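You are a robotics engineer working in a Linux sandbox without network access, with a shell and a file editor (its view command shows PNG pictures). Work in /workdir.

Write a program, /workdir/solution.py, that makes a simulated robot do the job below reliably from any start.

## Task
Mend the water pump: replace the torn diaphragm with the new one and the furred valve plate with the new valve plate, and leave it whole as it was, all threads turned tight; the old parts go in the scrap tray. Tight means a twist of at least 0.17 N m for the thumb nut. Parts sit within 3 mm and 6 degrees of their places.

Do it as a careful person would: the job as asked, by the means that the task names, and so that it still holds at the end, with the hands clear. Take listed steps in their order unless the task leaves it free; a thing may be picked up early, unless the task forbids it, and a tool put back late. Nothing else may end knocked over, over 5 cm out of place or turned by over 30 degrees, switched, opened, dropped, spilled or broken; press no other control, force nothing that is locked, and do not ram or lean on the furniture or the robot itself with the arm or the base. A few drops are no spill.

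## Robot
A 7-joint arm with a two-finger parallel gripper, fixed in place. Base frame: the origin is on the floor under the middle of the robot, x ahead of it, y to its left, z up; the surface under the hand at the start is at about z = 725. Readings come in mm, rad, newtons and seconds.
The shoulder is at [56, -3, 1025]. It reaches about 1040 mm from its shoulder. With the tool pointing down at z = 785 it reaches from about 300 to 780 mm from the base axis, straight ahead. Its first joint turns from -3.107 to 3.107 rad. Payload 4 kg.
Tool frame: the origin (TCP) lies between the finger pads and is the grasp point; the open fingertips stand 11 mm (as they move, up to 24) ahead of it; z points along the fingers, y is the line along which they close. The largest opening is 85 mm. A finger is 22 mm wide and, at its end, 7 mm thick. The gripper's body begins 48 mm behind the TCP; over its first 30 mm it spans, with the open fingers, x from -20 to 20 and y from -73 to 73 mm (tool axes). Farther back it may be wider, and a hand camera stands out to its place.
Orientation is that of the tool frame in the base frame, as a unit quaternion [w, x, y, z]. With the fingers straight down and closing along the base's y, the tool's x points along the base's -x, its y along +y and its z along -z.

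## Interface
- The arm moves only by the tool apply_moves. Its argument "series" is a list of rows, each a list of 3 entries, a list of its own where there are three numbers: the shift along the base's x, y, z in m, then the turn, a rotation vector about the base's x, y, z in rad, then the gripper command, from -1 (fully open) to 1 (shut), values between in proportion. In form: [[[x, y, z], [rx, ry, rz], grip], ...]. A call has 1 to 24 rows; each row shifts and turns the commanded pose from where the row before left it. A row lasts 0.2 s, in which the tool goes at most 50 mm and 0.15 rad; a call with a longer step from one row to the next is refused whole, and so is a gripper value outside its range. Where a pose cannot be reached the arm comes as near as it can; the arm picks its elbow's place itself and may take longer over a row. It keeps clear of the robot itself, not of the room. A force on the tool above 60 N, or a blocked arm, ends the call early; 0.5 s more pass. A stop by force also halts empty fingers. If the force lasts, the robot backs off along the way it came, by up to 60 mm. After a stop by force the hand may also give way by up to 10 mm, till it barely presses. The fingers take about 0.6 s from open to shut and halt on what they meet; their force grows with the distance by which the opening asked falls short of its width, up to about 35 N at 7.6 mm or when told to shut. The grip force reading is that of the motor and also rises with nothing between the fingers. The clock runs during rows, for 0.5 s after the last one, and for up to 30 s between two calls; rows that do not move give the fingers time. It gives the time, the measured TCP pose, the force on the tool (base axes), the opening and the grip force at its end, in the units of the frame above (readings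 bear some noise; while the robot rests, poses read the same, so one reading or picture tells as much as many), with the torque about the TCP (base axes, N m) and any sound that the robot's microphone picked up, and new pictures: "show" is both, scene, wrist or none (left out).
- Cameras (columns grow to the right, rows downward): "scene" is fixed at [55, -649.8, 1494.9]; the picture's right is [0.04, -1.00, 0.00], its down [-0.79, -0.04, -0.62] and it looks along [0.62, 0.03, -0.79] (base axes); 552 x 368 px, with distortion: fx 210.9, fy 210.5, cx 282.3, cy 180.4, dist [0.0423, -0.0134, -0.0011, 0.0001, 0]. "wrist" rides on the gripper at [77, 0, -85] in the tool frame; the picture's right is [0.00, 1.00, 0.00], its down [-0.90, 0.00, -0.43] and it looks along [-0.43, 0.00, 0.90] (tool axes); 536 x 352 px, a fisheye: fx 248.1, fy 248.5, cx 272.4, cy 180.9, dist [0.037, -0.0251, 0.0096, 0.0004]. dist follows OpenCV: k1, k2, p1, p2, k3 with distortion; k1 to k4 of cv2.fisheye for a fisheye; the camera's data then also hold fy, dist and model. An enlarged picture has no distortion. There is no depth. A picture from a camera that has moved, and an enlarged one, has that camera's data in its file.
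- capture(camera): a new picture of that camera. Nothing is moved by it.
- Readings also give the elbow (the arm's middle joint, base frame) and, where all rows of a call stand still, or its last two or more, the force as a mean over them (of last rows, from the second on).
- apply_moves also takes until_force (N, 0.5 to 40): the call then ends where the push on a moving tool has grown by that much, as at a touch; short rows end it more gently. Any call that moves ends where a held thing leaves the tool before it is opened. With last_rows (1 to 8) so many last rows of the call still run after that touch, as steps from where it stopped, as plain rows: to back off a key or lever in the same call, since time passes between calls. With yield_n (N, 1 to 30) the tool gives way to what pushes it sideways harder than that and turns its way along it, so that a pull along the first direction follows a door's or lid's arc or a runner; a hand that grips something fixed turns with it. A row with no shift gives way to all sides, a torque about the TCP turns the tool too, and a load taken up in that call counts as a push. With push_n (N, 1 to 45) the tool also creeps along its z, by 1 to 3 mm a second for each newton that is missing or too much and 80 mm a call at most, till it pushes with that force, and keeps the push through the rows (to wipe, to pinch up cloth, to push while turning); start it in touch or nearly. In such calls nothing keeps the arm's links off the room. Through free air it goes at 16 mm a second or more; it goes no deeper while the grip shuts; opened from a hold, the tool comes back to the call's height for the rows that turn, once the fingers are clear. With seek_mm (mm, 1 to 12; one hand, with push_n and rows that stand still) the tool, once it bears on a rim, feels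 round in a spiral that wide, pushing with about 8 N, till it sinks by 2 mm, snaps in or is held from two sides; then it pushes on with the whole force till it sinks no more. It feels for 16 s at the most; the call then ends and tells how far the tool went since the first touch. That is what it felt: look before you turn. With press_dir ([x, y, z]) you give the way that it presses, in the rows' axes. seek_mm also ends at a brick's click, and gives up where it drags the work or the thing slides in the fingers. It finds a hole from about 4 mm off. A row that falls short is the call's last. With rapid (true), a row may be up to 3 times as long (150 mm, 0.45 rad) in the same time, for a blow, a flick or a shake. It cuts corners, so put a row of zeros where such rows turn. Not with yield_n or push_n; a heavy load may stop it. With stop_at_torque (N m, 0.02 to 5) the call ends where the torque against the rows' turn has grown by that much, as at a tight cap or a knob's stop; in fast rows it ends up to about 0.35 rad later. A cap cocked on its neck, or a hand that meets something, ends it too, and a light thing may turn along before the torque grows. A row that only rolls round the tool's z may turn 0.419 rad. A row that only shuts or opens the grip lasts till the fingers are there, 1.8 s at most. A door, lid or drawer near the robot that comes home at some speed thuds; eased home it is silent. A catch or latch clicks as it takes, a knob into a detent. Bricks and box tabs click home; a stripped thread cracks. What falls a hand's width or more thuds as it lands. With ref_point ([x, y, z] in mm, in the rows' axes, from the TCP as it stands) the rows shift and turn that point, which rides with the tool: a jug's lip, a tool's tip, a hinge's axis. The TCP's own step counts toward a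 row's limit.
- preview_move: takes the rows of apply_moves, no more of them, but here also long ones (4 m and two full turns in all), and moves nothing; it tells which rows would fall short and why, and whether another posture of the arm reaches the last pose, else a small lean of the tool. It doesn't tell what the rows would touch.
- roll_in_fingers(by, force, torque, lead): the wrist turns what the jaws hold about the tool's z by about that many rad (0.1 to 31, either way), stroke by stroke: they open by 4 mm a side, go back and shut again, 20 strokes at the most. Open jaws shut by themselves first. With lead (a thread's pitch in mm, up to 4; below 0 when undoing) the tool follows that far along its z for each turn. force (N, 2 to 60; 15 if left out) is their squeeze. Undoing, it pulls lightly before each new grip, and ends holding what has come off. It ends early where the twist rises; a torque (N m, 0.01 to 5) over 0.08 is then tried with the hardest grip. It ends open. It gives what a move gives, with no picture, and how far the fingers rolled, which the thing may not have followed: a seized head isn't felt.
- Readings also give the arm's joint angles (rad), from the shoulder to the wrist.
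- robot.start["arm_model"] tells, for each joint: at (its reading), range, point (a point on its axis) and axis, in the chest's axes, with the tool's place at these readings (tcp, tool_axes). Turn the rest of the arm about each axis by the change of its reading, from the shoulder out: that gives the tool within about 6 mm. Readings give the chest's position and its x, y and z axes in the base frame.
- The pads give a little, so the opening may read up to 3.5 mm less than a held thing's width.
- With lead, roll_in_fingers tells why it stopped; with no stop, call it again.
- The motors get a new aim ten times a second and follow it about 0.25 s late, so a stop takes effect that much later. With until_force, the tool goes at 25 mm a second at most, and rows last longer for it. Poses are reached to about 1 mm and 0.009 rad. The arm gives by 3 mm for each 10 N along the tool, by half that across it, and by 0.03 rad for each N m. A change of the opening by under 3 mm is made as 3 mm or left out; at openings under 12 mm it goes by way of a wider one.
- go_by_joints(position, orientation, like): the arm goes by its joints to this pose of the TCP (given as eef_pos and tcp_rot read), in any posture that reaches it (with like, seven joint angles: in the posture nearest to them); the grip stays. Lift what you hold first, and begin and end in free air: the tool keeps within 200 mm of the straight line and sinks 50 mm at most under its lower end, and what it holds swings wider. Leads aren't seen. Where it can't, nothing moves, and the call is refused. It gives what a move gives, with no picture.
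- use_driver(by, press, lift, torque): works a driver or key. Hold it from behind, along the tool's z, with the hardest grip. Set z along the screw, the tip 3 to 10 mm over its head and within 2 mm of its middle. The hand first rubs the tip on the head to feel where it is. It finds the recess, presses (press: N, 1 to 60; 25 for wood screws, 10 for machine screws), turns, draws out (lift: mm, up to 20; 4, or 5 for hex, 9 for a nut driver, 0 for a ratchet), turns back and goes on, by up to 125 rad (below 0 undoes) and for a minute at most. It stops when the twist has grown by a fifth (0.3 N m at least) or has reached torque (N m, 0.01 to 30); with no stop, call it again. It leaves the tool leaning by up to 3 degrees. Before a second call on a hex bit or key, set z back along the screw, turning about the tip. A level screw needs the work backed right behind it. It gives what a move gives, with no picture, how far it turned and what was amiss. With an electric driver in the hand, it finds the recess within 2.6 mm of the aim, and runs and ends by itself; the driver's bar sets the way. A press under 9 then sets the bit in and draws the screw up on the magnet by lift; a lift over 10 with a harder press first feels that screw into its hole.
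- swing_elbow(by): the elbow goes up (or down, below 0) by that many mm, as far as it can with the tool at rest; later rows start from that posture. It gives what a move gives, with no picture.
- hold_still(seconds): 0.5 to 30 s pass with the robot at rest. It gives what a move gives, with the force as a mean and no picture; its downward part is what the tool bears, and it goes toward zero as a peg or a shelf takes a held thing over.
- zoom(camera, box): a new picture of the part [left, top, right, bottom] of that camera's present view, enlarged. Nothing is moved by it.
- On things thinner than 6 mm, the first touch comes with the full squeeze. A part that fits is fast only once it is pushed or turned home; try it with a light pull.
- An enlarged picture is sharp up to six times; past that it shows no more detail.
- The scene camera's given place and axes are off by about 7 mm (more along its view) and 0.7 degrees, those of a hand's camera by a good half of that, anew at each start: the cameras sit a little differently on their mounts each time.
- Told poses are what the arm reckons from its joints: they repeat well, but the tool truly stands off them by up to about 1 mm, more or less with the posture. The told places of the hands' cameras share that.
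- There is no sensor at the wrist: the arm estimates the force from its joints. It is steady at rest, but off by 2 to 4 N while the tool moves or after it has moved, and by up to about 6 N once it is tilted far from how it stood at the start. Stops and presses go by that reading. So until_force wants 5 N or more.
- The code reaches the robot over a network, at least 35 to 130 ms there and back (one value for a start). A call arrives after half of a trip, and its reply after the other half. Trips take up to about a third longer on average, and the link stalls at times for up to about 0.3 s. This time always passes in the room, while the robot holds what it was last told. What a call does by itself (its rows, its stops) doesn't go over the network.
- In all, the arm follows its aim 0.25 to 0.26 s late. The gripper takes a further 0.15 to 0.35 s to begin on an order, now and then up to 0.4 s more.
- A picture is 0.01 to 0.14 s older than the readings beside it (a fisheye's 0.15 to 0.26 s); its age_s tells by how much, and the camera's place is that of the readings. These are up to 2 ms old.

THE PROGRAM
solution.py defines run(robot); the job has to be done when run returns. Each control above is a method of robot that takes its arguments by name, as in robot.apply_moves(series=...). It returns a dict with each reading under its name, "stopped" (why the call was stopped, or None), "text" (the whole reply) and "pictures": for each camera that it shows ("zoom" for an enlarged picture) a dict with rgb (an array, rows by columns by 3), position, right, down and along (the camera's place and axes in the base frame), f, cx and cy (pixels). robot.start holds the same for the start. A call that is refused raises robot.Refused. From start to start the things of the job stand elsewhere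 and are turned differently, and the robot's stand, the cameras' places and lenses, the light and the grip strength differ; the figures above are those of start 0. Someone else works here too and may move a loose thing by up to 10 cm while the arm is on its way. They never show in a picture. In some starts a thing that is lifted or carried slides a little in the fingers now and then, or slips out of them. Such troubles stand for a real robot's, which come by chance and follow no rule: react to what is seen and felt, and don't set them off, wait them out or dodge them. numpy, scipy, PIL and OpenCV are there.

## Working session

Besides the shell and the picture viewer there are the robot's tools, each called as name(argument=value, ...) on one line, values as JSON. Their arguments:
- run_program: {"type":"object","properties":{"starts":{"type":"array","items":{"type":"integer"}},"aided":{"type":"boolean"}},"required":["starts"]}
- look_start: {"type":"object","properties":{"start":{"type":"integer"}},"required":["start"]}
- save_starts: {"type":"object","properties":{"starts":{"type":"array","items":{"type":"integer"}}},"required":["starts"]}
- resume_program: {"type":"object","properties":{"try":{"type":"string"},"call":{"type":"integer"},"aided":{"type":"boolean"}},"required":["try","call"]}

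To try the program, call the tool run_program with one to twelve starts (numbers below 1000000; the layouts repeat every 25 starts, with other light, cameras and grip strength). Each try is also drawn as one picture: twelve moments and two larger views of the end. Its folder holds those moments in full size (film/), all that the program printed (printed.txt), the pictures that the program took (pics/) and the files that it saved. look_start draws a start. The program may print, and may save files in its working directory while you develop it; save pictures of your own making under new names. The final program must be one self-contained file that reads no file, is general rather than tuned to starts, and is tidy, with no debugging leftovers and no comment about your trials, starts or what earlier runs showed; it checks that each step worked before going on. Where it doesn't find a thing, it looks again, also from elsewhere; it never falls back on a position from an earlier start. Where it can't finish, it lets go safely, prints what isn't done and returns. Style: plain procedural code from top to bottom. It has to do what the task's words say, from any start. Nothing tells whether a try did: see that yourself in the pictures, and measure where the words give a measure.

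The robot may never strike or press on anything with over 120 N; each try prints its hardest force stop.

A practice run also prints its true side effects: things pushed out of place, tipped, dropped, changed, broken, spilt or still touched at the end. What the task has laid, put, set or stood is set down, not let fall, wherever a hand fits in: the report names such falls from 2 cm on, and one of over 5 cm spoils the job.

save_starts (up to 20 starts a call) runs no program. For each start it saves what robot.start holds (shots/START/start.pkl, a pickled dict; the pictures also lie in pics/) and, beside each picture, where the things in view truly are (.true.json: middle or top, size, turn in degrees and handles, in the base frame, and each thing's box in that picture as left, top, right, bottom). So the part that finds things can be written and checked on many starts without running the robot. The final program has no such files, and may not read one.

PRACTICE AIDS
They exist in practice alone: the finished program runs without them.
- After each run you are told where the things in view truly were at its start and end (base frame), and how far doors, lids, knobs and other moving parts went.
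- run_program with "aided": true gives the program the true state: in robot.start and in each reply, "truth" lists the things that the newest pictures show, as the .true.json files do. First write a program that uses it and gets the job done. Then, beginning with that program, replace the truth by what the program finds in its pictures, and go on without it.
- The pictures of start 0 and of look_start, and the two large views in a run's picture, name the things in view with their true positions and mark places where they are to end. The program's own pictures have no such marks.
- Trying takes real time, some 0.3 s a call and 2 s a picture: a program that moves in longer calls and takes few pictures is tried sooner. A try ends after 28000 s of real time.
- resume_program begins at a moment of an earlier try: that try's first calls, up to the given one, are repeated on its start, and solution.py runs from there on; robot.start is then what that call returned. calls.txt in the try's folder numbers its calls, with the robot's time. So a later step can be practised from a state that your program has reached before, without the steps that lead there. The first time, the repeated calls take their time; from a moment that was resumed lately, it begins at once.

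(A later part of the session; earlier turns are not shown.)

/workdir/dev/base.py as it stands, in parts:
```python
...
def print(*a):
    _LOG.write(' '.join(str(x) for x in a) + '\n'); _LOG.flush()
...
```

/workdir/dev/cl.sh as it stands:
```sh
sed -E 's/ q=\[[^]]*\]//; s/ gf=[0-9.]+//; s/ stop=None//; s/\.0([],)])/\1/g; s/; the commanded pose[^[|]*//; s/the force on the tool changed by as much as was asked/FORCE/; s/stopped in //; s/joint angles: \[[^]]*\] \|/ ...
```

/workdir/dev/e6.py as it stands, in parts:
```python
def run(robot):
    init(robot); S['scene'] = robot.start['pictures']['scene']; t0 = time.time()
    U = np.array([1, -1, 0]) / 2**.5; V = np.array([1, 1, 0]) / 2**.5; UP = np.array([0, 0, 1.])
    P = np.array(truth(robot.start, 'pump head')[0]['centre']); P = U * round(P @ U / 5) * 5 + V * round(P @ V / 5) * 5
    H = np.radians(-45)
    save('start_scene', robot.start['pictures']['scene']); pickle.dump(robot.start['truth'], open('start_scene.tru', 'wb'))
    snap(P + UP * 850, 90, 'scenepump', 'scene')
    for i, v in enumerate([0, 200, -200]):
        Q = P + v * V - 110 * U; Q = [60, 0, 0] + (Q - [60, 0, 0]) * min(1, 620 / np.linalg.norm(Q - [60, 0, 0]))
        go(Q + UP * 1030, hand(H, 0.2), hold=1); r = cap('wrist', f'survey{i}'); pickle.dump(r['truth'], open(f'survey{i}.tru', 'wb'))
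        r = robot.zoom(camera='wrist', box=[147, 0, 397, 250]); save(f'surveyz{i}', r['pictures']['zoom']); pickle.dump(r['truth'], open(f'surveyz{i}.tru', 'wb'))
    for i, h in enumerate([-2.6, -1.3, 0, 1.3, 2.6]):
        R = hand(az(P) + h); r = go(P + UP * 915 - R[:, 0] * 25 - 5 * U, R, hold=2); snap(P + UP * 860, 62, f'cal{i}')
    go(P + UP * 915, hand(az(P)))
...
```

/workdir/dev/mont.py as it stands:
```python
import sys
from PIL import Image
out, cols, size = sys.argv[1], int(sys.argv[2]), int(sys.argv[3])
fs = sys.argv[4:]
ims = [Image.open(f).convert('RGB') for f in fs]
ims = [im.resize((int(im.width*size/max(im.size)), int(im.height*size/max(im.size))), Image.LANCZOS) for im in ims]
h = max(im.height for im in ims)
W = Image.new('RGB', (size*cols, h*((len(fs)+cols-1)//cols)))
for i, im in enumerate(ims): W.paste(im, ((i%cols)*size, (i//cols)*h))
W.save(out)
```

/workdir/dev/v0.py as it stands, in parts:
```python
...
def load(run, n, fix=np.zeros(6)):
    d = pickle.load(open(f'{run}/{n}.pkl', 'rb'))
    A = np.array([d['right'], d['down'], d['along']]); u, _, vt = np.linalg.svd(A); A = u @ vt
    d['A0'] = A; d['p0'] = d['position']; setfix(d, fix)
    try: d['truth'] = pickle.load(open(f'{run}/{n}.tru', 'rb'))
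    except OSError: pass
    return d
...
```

View /workdir/pics/m.png

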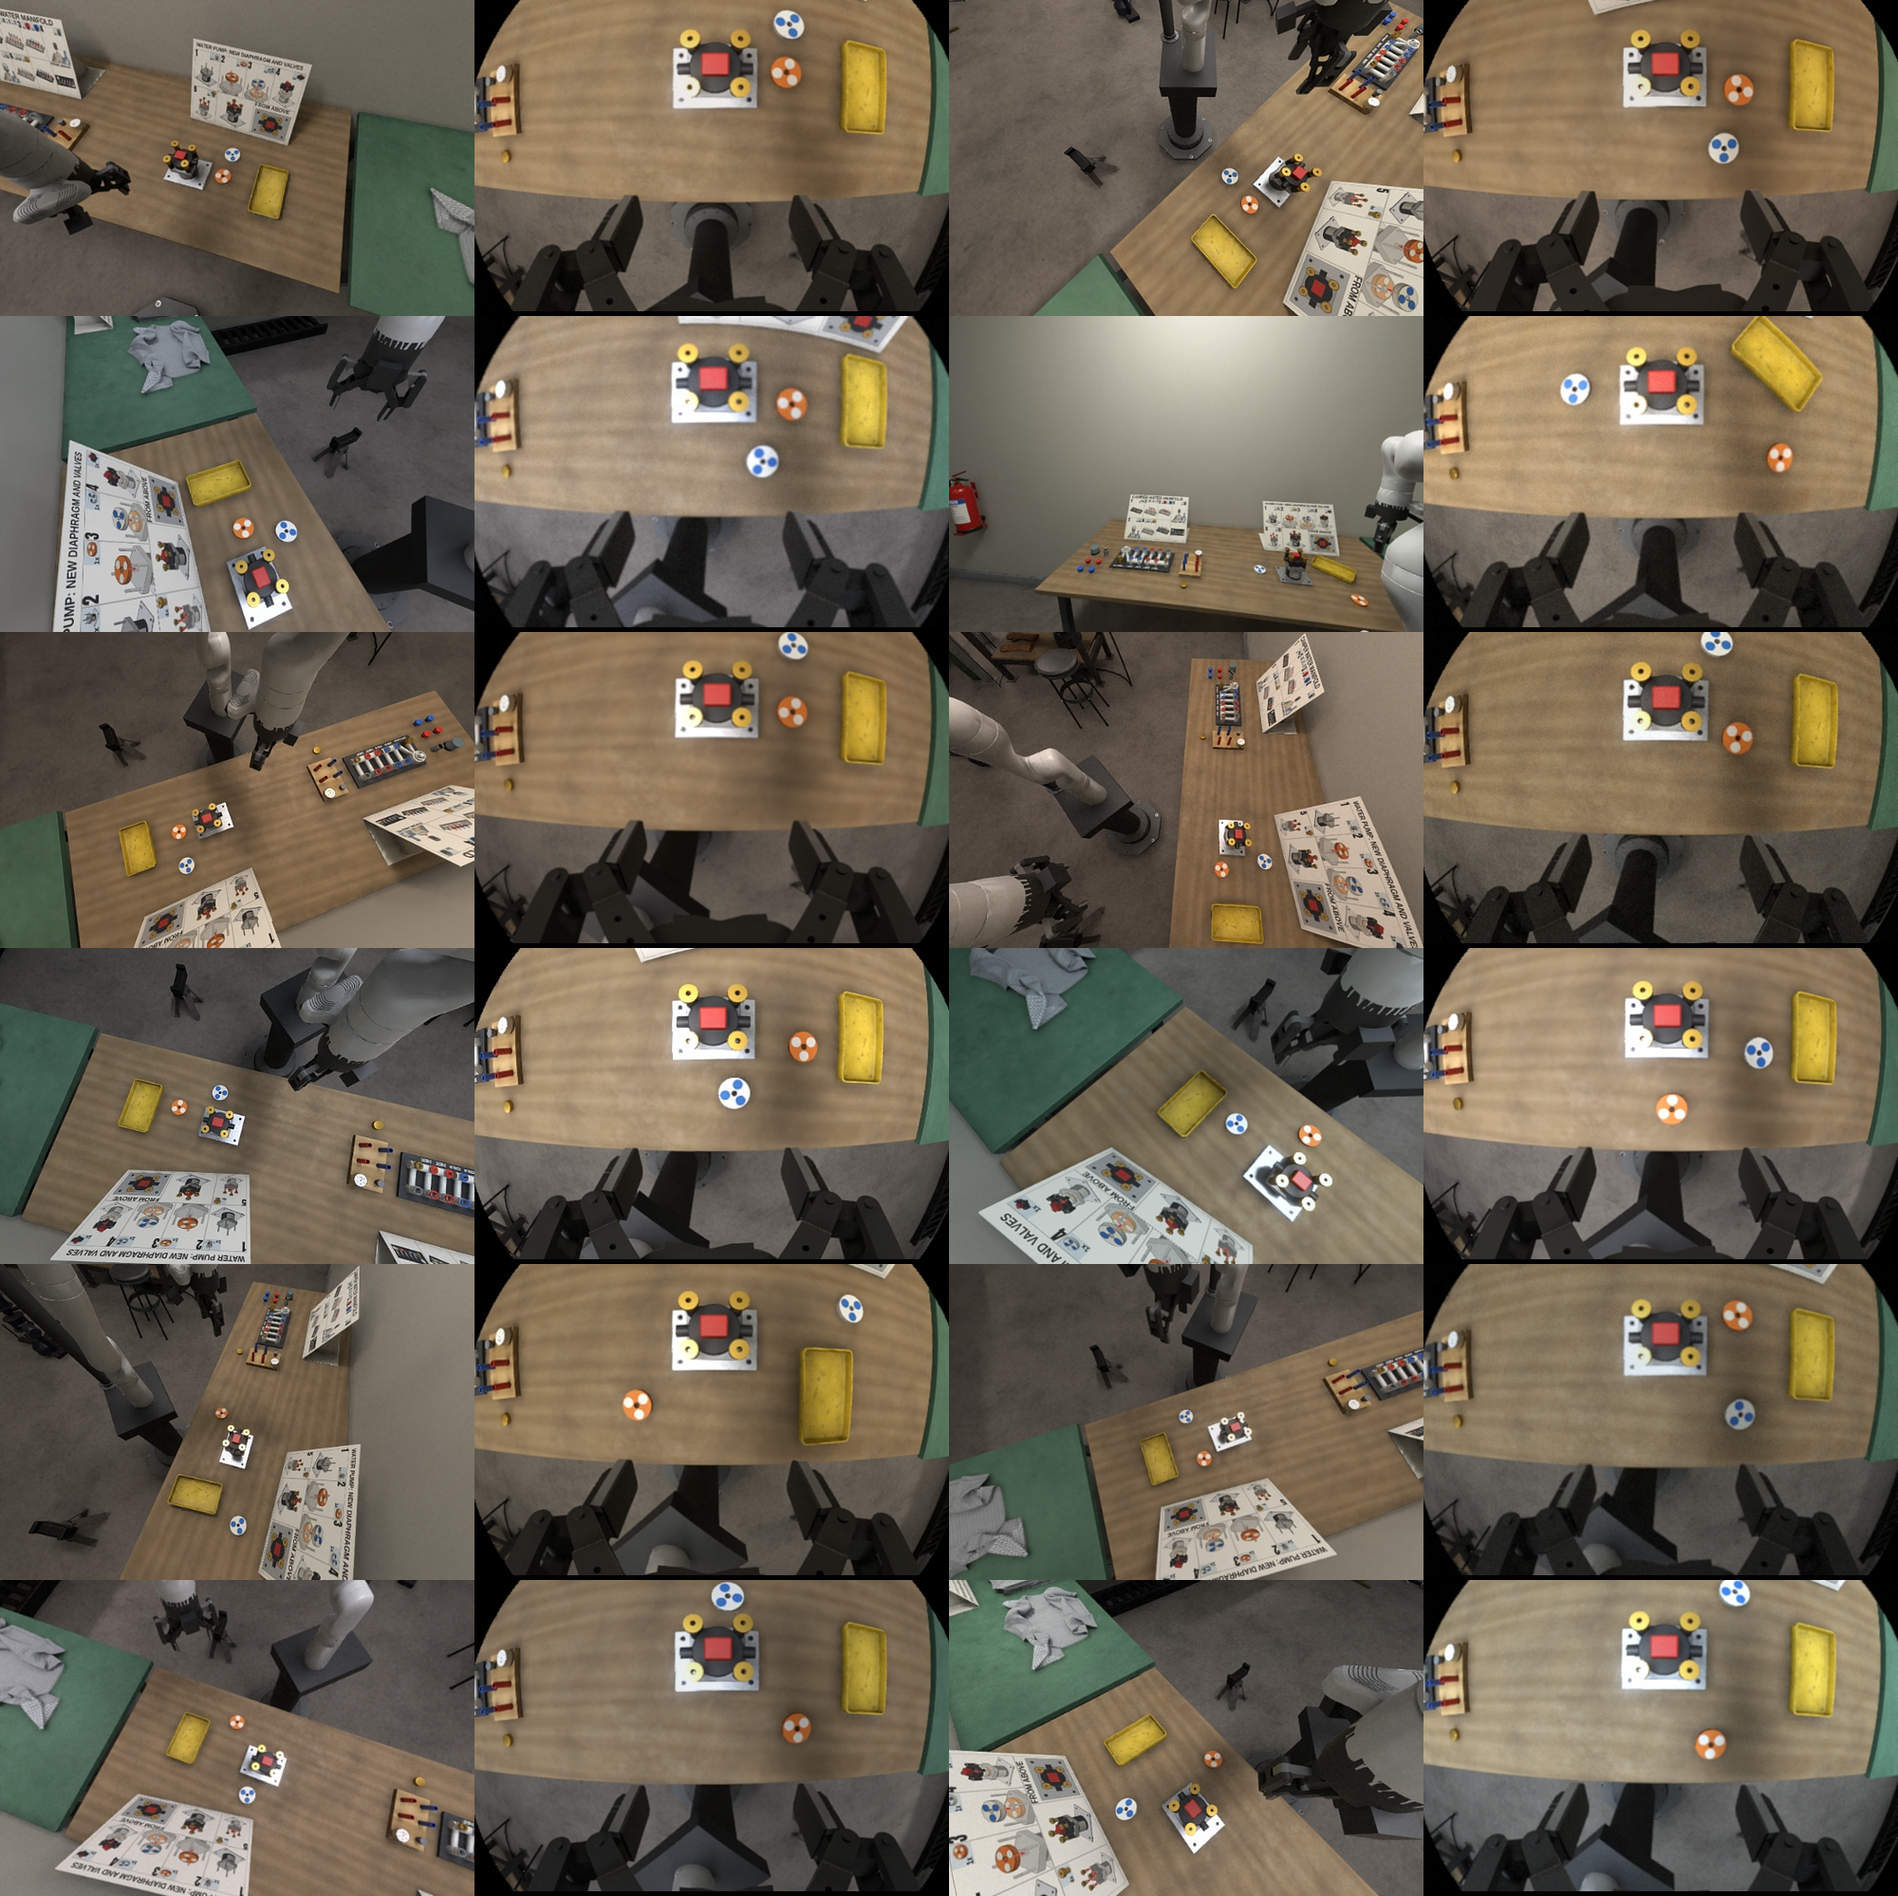

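```bash
cd /workdir && cat dev/e7.py && cat runs/009_start1/log.txt | sh dev/cl.sh | cut -c1-210 | tail -50
```

```text
def run(robot):
    init(robot); S['scene'] = robot.start['pictures']['scene']; t0 = time.time()
    U = np.array([1, -1, 0]) / 2**.5; V = np.array([1, 1, 0]) / 2**.5; UP = np.array([0, 0, 1.])
    P = np.array(truth(robot.start, 'pump head')[0]['centre']); P = U * round(P @ U / 5) * 5 + V * round(P @ V / 5) * 5
    N = P - 30 * U - 30 * V
    def b(r): return (r['ft_torque'][2], [x[1] for x in tr(r, 'thumb nut', N)], [x[1] for x in tr(r, 'pump head')], round(np.degrees(np.arctan2(*quat_R(r['tcp_rot'])[1::-1, 0]))), r['stopped'], [(k, v) for k, v in r.items() if 'sound' in k or 'heard' in k or 'rolled' in k])
    r = go(N + UP * 905, hand(az(N)), g=gcmd(36)); print(list(r)); r = zoom_at('wrist', N + UP * 860, 60, 'a'); print(list(r))
    zoom_at('scene', N + UP * 960, 120, 'grip')
    r = robot.preview_move(series=[[[0.5, -0.5, 0], [0, 0, 0], 0]]); print({k: v for k, v in r.items() if k != 'truth'})
    r = robot.preview_move(series=[[[0.0, -0.01, 0], [0, 0, 0], 0]]); print({k: v for k, v in r.items() if k != 'truth'})
    fine(N + UP * 882.3); cap('wrist', 'w'); r = grip(0); print(b(r), r['grasp_force'])
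    for tq in [0.2, 0.3, 0.4, 0.5]:
        r = rows([(Z3, Z3, 1)] + [(Z3, [0, 0, 0.2], 1)] * 5); print('loose', b(r))
        r = sync(robot.roll_in_fingers(by=4, force=20, lead=1.0, torque=tq)); print(tq, b(r), r['clock'])
        S['g'] = gcmd(36); go(N + UP * 882.3, hand(az(N)))
    r = rows([(Z3, Z3, 1)] + [(Z3, [0, 0, 0.15], 1)] * 4); print('loose', b(r))
    out = []
    for i in range(30):
        r = rows([(Z3, [0, 0, -0.035], 1)]); x = b(r); out.append(x[:4] + tuple(y for y in x[4:] if y))
    print(str(out).replace(' ', '').replace('.0]', ']'))
    grip(40)
['stopped','text','clock','eef_pos','tcp_rot','ft_force','ft_torque','grip_width','grasp_force','joint angles','elbow',"joints allow a turn about the tool's z of",'chest position','chest axes','truth','pictures
['stopped','text','2.40 times; it has an f,cx and cy of its own','truth','pictures']
{'stopped': None,'text': 'would fall short: row 1 (row 1: joint 4 at its end (1 is at the shoulder); short by 585.0 mm and 0.0 rad; no clear posture reaches the last pose from here)','would fall short': 'row 1 
{'stopped': None,'text': 'every row is in reach','every row is in reach': '','pictures': {}}
   fine 0 [ 0.1 -0.1 -0.6]
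(-0.08,[-135],[-135],-64,None,[]) 35.1
loose (-0.05,[-83],[-135],-7,None,[])
0.2 (-0.08,[-131],[-135],-19,'the twist at the wrist rose to the torque asked for',[('fingers rolled',0.716)]) 21.5
loose (-0.1,[-79],[-135],-7,None,[])
0.3 (-0.11,[-147],[-135],114,None,[('fingers rolled',3.997)]) 47.6
loose (-0.06,[-116],[-135],-6,None,[])
0.4 (-0.02,[-145],[-135],-43,'the twist at the wrist rose to the torque asked for',[('fingers rolled',0.367)]) 67.5
loose (0,[-113],[-135],-6,None,[])
0.5 (-0.05,[-147],[-135],124,None,[('fingers rolled',3.997)]) 84.6
loose (-0.27,[-137],[-135],-30,None,[])
[(0.28,[-137],[-135],-31),(0.25,[-137],[-135],-33),(0.36,[-138],[-135],-35),(0.22,[-140],[-135],-37),(0.13,[-142],[-135],-39),(0.24,[-142],[-135],-40),(0.37,[-144],[-135],-43),(0.27,[-145],[-135],-45),(0.38,[-1
```

```bash
cd /workdir && cat runs/007_start3/log.txt | sh dev/cl.sh | cut -c1-170 | tail -26 | head -23;  cat runs/007_start3/log.txt | sh dev/cl.sh | cut -c1-170 | sed -n 6,26p
```

```text
clock: 967.8 | eef_pos: [434.5,-505.2,880] |  ft_force: [-0.9,0.9,2.3] |  ft_torque: [-0.07,-0.06,0.01] | grip_width: 38.1 | grasp_force: 0.1 |  fingers rolled: 12.008 | 
[([435,-506,853],-78,0)]
1853.0456137657166
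[([347,-376,737],-178,0)]
   fine 1 [0.1 0.3 0.2]
   fine 4 [-1.   0.1  0.2]
over t=998.6 p=[435.9,-420.8,890.9] F=[-0.3,2.1,1.6] T=[-0.26,0.03,0.1] w=23.9 j7=2.215 [([436,-420,866],-40,1)]
ins t=1001.9 p=[435,-421,883.4] F=[0.7,1.1,3.5] T=[-0.19,0.12,0.14] w=23.9 j7=2.213 stop=row 12: FORCE[([435,-420,858],-40,0)]
0 t=1008.4 p=[435.6,-420.8,882.7] F=[-1.1,1.6,4.3] T=[-0.03,-0.06,-0.02] w=23.9 j7=-2.44 [([435,-420,858],-5,0)]
    t=1014.2 p=[434.8,-421.3,881.7] F=[-0.4,1.6,2.1] T=[-0.24,-0.09,0.01] w=31.9 j7=1.881
1 t=1021.5 p=[435.4,-420.6,880.6] F=[-2.4,1.8,3] T=[-0.08,-0.22,-0.13] w=24.5 j7=-2.525 [([435,-420,857],28,0)]
    t=1027.5 p=[435,-420.8,881.7] F=[0.8,2.6,2.7] T=[-0.31,0.06,-0.02] w=31.9 j7=1.881
2 t=1036.7 p=[435.2,-420.4,880.9] F=[-0.8,0.9,-0.2] T=[-0.11,-0.02,0.05] w=24.8 j7=-2.519 [([435,-420,856],62,0)]
    t=1042.3 p=[434.2,-421.3,884] F=[-0.8,2,2.8] T=[-0.29,-0.07,0.04] w=32.5 j7=1.885
3 t=1048.8 p=[435.3,-420.5,882.9] F=[1,2.1,2.4] T=[0.05,-0.05,-0.02] w=24.8 j7=-2.45 [([435,-420,855],97,0)]
    t=1054.7 p=[434.3,-421.1,883.9] F=[-0.5,-0.4,1.3] T=[0.12,-0.05,0.02] w=31.9 j7=1.922
4 t=1060.8 p=[435.1,-420.6,882.5] F=[-1.4,3.1,1.6] T=[-0.25,-0.26,0.09] w=24.8 j7=-2.489 [([435,-420,854],133,0)]
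    t=1067.4 p=[435.4,-419.8,882.4] F=[-1.4,2.3,2.9] T=[-0.25,-0.11,0.07] w=31.9 j7=1.916
5 t=1073.3 p=[434.8,-419.9,881.7] F=[-5.1,4.1,2.1] T=[-0.38,-0.13,0.14] w=24.5 j7=-2.494 [([435,-420,853],170,0)]
    t=1079.2 p=[435.2,-420.3,882.2] F=[-0.1,1.9,4.1] T=[-0.19,-0.01,0] w=32.5 j7=1.908
6 t=1084.4 p=[435.2,-419.5,881.5] F=[-2.6,4.1,3.2] T=[-0.3,-0.01,-0.25] w=23.9 j7=-1.091 stop=row 12: the torque grew by the amount asked[([435,-420,852],-50,0)]
clock: 1084.4 | eef_pos: [435.2,-419.5,881.5] |  ft_force: [-2.6,4.1,3.2] | ft_torque: [-0.3,-0.01,-0.25] | grip_width: 23.9 | grasp_force: 41.0 |   row 12: the torque gr
clock: 1095.6 | eef_pos: [435.1,-419.7,881.6] |  ft_force: [-1,1,2] |  ft_torque: [0.01,-0.13,0.06] | grip_width: 37.2 | grasp_force: 0.1 |  fingers rolled: 0.035 | strok
touch t=29.4 p=[434.2,-464.7,880.6] F=[0,1.8,3] T=[-0.09,0.04,-0.02] w=20.1 j7=0.197 stop=row 14: FORCE
   fine 1 [ 0.   0.3 -0.5]
nut 0 t=38.0 p=[392.4,-463.5,882.6] F=[0.2,1.1,0.6] T=[-0.16,0.12,-0.03] w=36.0 j7=-2.759
0 t=44.1 p=[392.1,-463.6,883] F=[-1.6,2.5,3.7] T=[-0.23,-0.04,0.13] w=23.9 j7=1.843 [([392,-463,853],-171,0)]
    t=49.9 p=[392.9,-463.4,882.2] F=[-0.8,1.2,1.4] T=[-0.07,-0.07,0] w=32.5 j7=-2.588
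1 t=55.7 p=[392.3,-463.1,882.4] F=[-2.6,6.6,2.1] T=[-0.22,-0.16,-0.04] w=24.5 j7=1.789 [([392,-463,854],156,0)]
    t=62.0 p=[392.5,-463.7,882.8] F=[-2,1.1,2.3] T=[-0.21,-0.26,0.12] w=32.5 j7=-2.595
2 t=67.9 p=[392,-463.2,882.9] F=[-2.8,4.1,2.1] T=[-0.06,-0.36,0.1] w=24.5 j7=1.827 [([392,-463,855],123,0)]
    t=73.7 p=[393.3,-463.2,881.9] F=[-1.4,1,-0.4] T=[-0.1,-0.19,0.1] w=32.5 j7=-2.557
3 t=79.5 p=[392,-463.5,883.3] F=[-3.4,5.8,2.7] T=[-0.1,-0.02,0.06] w=24.8 j7=1.827 [([392,-463,856],89,0)]
    t=86.0 p=[392.7,-463,882.1] F=[-1.9,1.6,1.5] T=[-0.23,-0.18,0.09] w=31.6 j7=-2.566
4 t=91.9 p=[392.1,-463.1,882.7] F=[-1,3,1.5] T=[-0.19,0.1,0.1] w=24.8 j7=1.866 [([392,-463,857],54,0)]
    t=97.8 p=[393.4,-463.1,882.6] F=[-1.6,0.6,1.5] T=[-0.07,-0.23,-0.02] w=31.9 j7=-2.541
5 t=103.7 p=[392.1,-463.4,883] F=[-3.1,6.2,3] T=[-0.15,0.09,0.06] w=24.8 j7=1.862 [([392,-463,858],18,0)]
    t=110.0 p=[392.8,-463.1,882.5] F=[-0.9,0.4,2.1] T=[-0.03,-0.19,0.1] w=31.6 j7=-2.543
6 t=115.8 p=[392.2,-463.7,882.1] F=[-1.5,2.4,3.2] T=[-0.14,-0.07,0.01] w=24.5 j7=1.81 [([392,-464,859],-18,0)]
   up t=117.0 p=[392.3,-463.7,885.3] F=[-0.3,2.1,1.8] T=[-0.27,-0.02,-0.02] w=24.5 j7=1.81 [([393,-464,862],-18,0)]
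carried t=122.2 p=[605.6,-265.1,911.3] F=[-0.2,0.8,1.4] T=[-0.02,-0.02,-0.04] w=24.5 j7=-0.639 [([606,-265,888],-147,0)]
set t=126.1 p=[605.6,-264.9,761.2] F=[-0.8,2,2] T=[-0.29,-0.04,0.13] w=24.5 j7=-0.723 stop=row 8: FORCE[([606,-266,738],-147,0)]
[([606,-266,737],-147,0)] 241.5725691318512
   fine 0 [ 0.1 -0.1 -0.1]
```

```bash
cd /workdir && python3 - <<'E'
import pickle, numpy as np, glob
from scipy.spatial.transform import Rotation as R
np.set_printoptions(precision=3,suppress=True,linewidth=200)
for s in range(12):
    d=pickle.load(open(f'shots/{s}/start.pkl','rb')); p=d['pictures']['wrist']; A=np.array([p['right'],p['down'],p['along']])
    q=d['tcp_rot']; M=R.from_quat(q[1:]+q[:1]).as_matrix()
    print(s,d['eef_pos'],M.T@(p['position']-d['eef_pos']),M.T@p['along'],p['f'],p['cx'],p['cy'],p['rgb'].shape,p.get('model'),d['pictures']['scene']['rgb'].shape,d['pictures']['scene'].get('model'),d['joint angles'])
for f in sorted(glob.glob('runs/008*/start_scene.pkl')):
    p=pickle.load(open(f,'rb')); w=pickle.load(open(f.replace('start_scene','survey0'),'rb')); print(f[9:16],p['position'],p['f'],p.get('model'),w['f'],w.get('model'),w['rgb'].shape,[ (t['centre'],t['size'],t['yaw'],t['tilt']) for t in pickle.load(open(f.replace('pkl','tru'),'rb')) if t['name']=='leaflet'])
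E
python3 dev/mont.py pics/m.png 4 480 runs/009_start1/grip.png runs/009_start2/grip.png runs/008_start{25,26,28,33}/scenepump.png runs/007_start0/opens0.png runs/007_start3/opens1.png
```

```text
0 [306.3, -350.1, 1065.2] [ 76.9  -0.3 -83.8] [-0.43  -0.002  0.903] 248.1 272.4 180.9 (352, 536, 3) fisheye (368, 552, 3) radial [-0.962, 0.286, 0.0, 1.457, 0.0, 1.398, -2.18]
1 [137.1, -439.0, 1032.3] [ 77.1   0.  -84.4] [-0.431 -0.     0.903] 248.1 272.4 180.9 (352, 536, 3) fisheye (368, 552, 3) radial [-1.398, 0.342, 0.002, 1.482, -0.002, 1.316, -1.74]
2 [-19.4, -432.2, 1023.6] [ 76.767   0.533 -83.548] [-0.432  0.002  0.902] 248.1 272.4 180.9 (352, 536, 3) fisheye (368, 552, 3) radial [-1.74, 0.332, 0.021, 1.527, -0.007, 1.281, -1.381]
3 [452.3, -80.6, 1060.1] [ 77.168  -0.2   -83.846] [-0.431 -0.     0.902] 248.1 272.4 180.9 (352, 536, 3) fisheye (368, 552, 3) radial [0.12, 0.227, 0.419, 1.569, -0.094, 1.367, -2.834]
4 [500.5, -210.9, 1057.9] [ 77.068  -0.046 -84.046] [-0.429 -0.001  0.903] 248.1 272.4 180.9 (352, 536, 3) fisheye (368, 552, 3) radial [-0.094, 0.464, 0.59, 1.276, -0.251, 1.477, -2.482]
5 [-11.3, -376.1, 1087.2] [ 76.8  -0.2 -84.1] [-0.43  -0.001  0.903] 248.1 272.4 180.9 (352, 536, 3) fisheye (368, 552, 3) radial [-1.747, 0.169, 0.019, 1.538, -0.003, 1.435, -1.375]
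6 [8.1, -376.9, 1109.9] [ 76.7     0.253 -83.6  ] [-0.431  0.     0.902] 248.1 272.4 180.9 (352, 536, 3) fisheye (368, 552, 3) radial [-1.702, 0.159, 0.014, 1.478, -0.003, 1.503, -1.426]
7 [76.9, -436.3, 1096.9] [ 76.9   0.  -84.4] [-0.43   0.     0.903] 248.1 272.4 180.9 (352, 536, 3) fisheye (368, 552, 3) radial [-1.241, 0.304, 0.422, 1.351, -0.122, 1.513, -1.489]
8 [388.5, -308.4, 1114.4] [ 77.1    -0.214 -83.9  ] [-0.429  0.001  0.903] 248.1 272.4 180.9 (352, 536, 3) fisheye (368, 552, 3) radial [-0.565, 0.33, 0.29, 1.246, -0.093, 1.576, -2.299]
9 [354.2, -292.9, 1028.3] [ 76.8     0.054 -83.7  ] [-0.431 -0.     0.903] 248.1 272.4 180.9 (352, 536, 3) fisheye (368, 552, 3) radial [-0.777, 0.276, 0.012, 1.592, -0.003, 1.274, -2.351]
10 [102.5, -436.2, 1021.2] [ 76.9   0.2 -84.1] [-0.43  -0.     0.903] 248.1 272.4 180.9 (352, 536, 3) fisheye (368, 552, 3) radial [-1.45, 0.332, 0.035, 1.536, -0.012, 1.274, -1.653]
11 [-12.5, -375.7, 1099.5] [ 76.7    -0.268 -84.1  ] [-0.431  0.002  0.902] 248.1 272.4 180.9 (352, 536, 3) fisheye (368, 552, 3) radial [-1.763, 0.166, 0.002, 1.503, 0.0, 1.471, -1.375]
start2/ [ 395.9 -501.7 1334.4] 255.4 radial 248.1 fisheye (352, 536, 3) []
start25 [  53.5 -501.9 1494.2] 267.7 radial 248.1 fisheye (352, 536, 3) []
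start26 [  49.9 -647.2 1333.6] 194.8 radial 248.1 fisheye (352, 536, 3) []
start28 [  56.3  495.2 1499.2] 233.6 radial 248.1 fisheye (352, 536, 3) []
start29 [ 399.2 -498.2 1493.4] 209.1 radial 248.1 fisheye (352, 536, 3) []
start31 [ 398.6 -499.2 1493.3] 243.7 radial 248.1 fisheye (352, 536, 3) []
start32 [ 397.2 -649.9 1333.6] 266.8 radial 248.1 fisheye (352, 536, 3) [([500.0, -740.0, 858.0], [420.0, 193.0, 265.0], -124.0, 0)]
start33 [ 221.8 -646.8 1494. ] 213.8 radial 248.1 fisheye (352, 536, 3) []
start34 [ 219.  -648.1 1493.5] 213.3 radial 248.1 fisheye (352, 536, 3) []
start35 [ 397.2 -498.6 1488.8] 239.7 radial 248.1 fisheye (352, 536, 3) []
start36 [ 396.1 -500.5 1334. ] 229.9 radial 248.1 fisheye (352, 536, 3) []
start5/ [ 222.  -497.8 1493.6] 190.9 radial 248.1 fisheye (352, 536, 3) []
```

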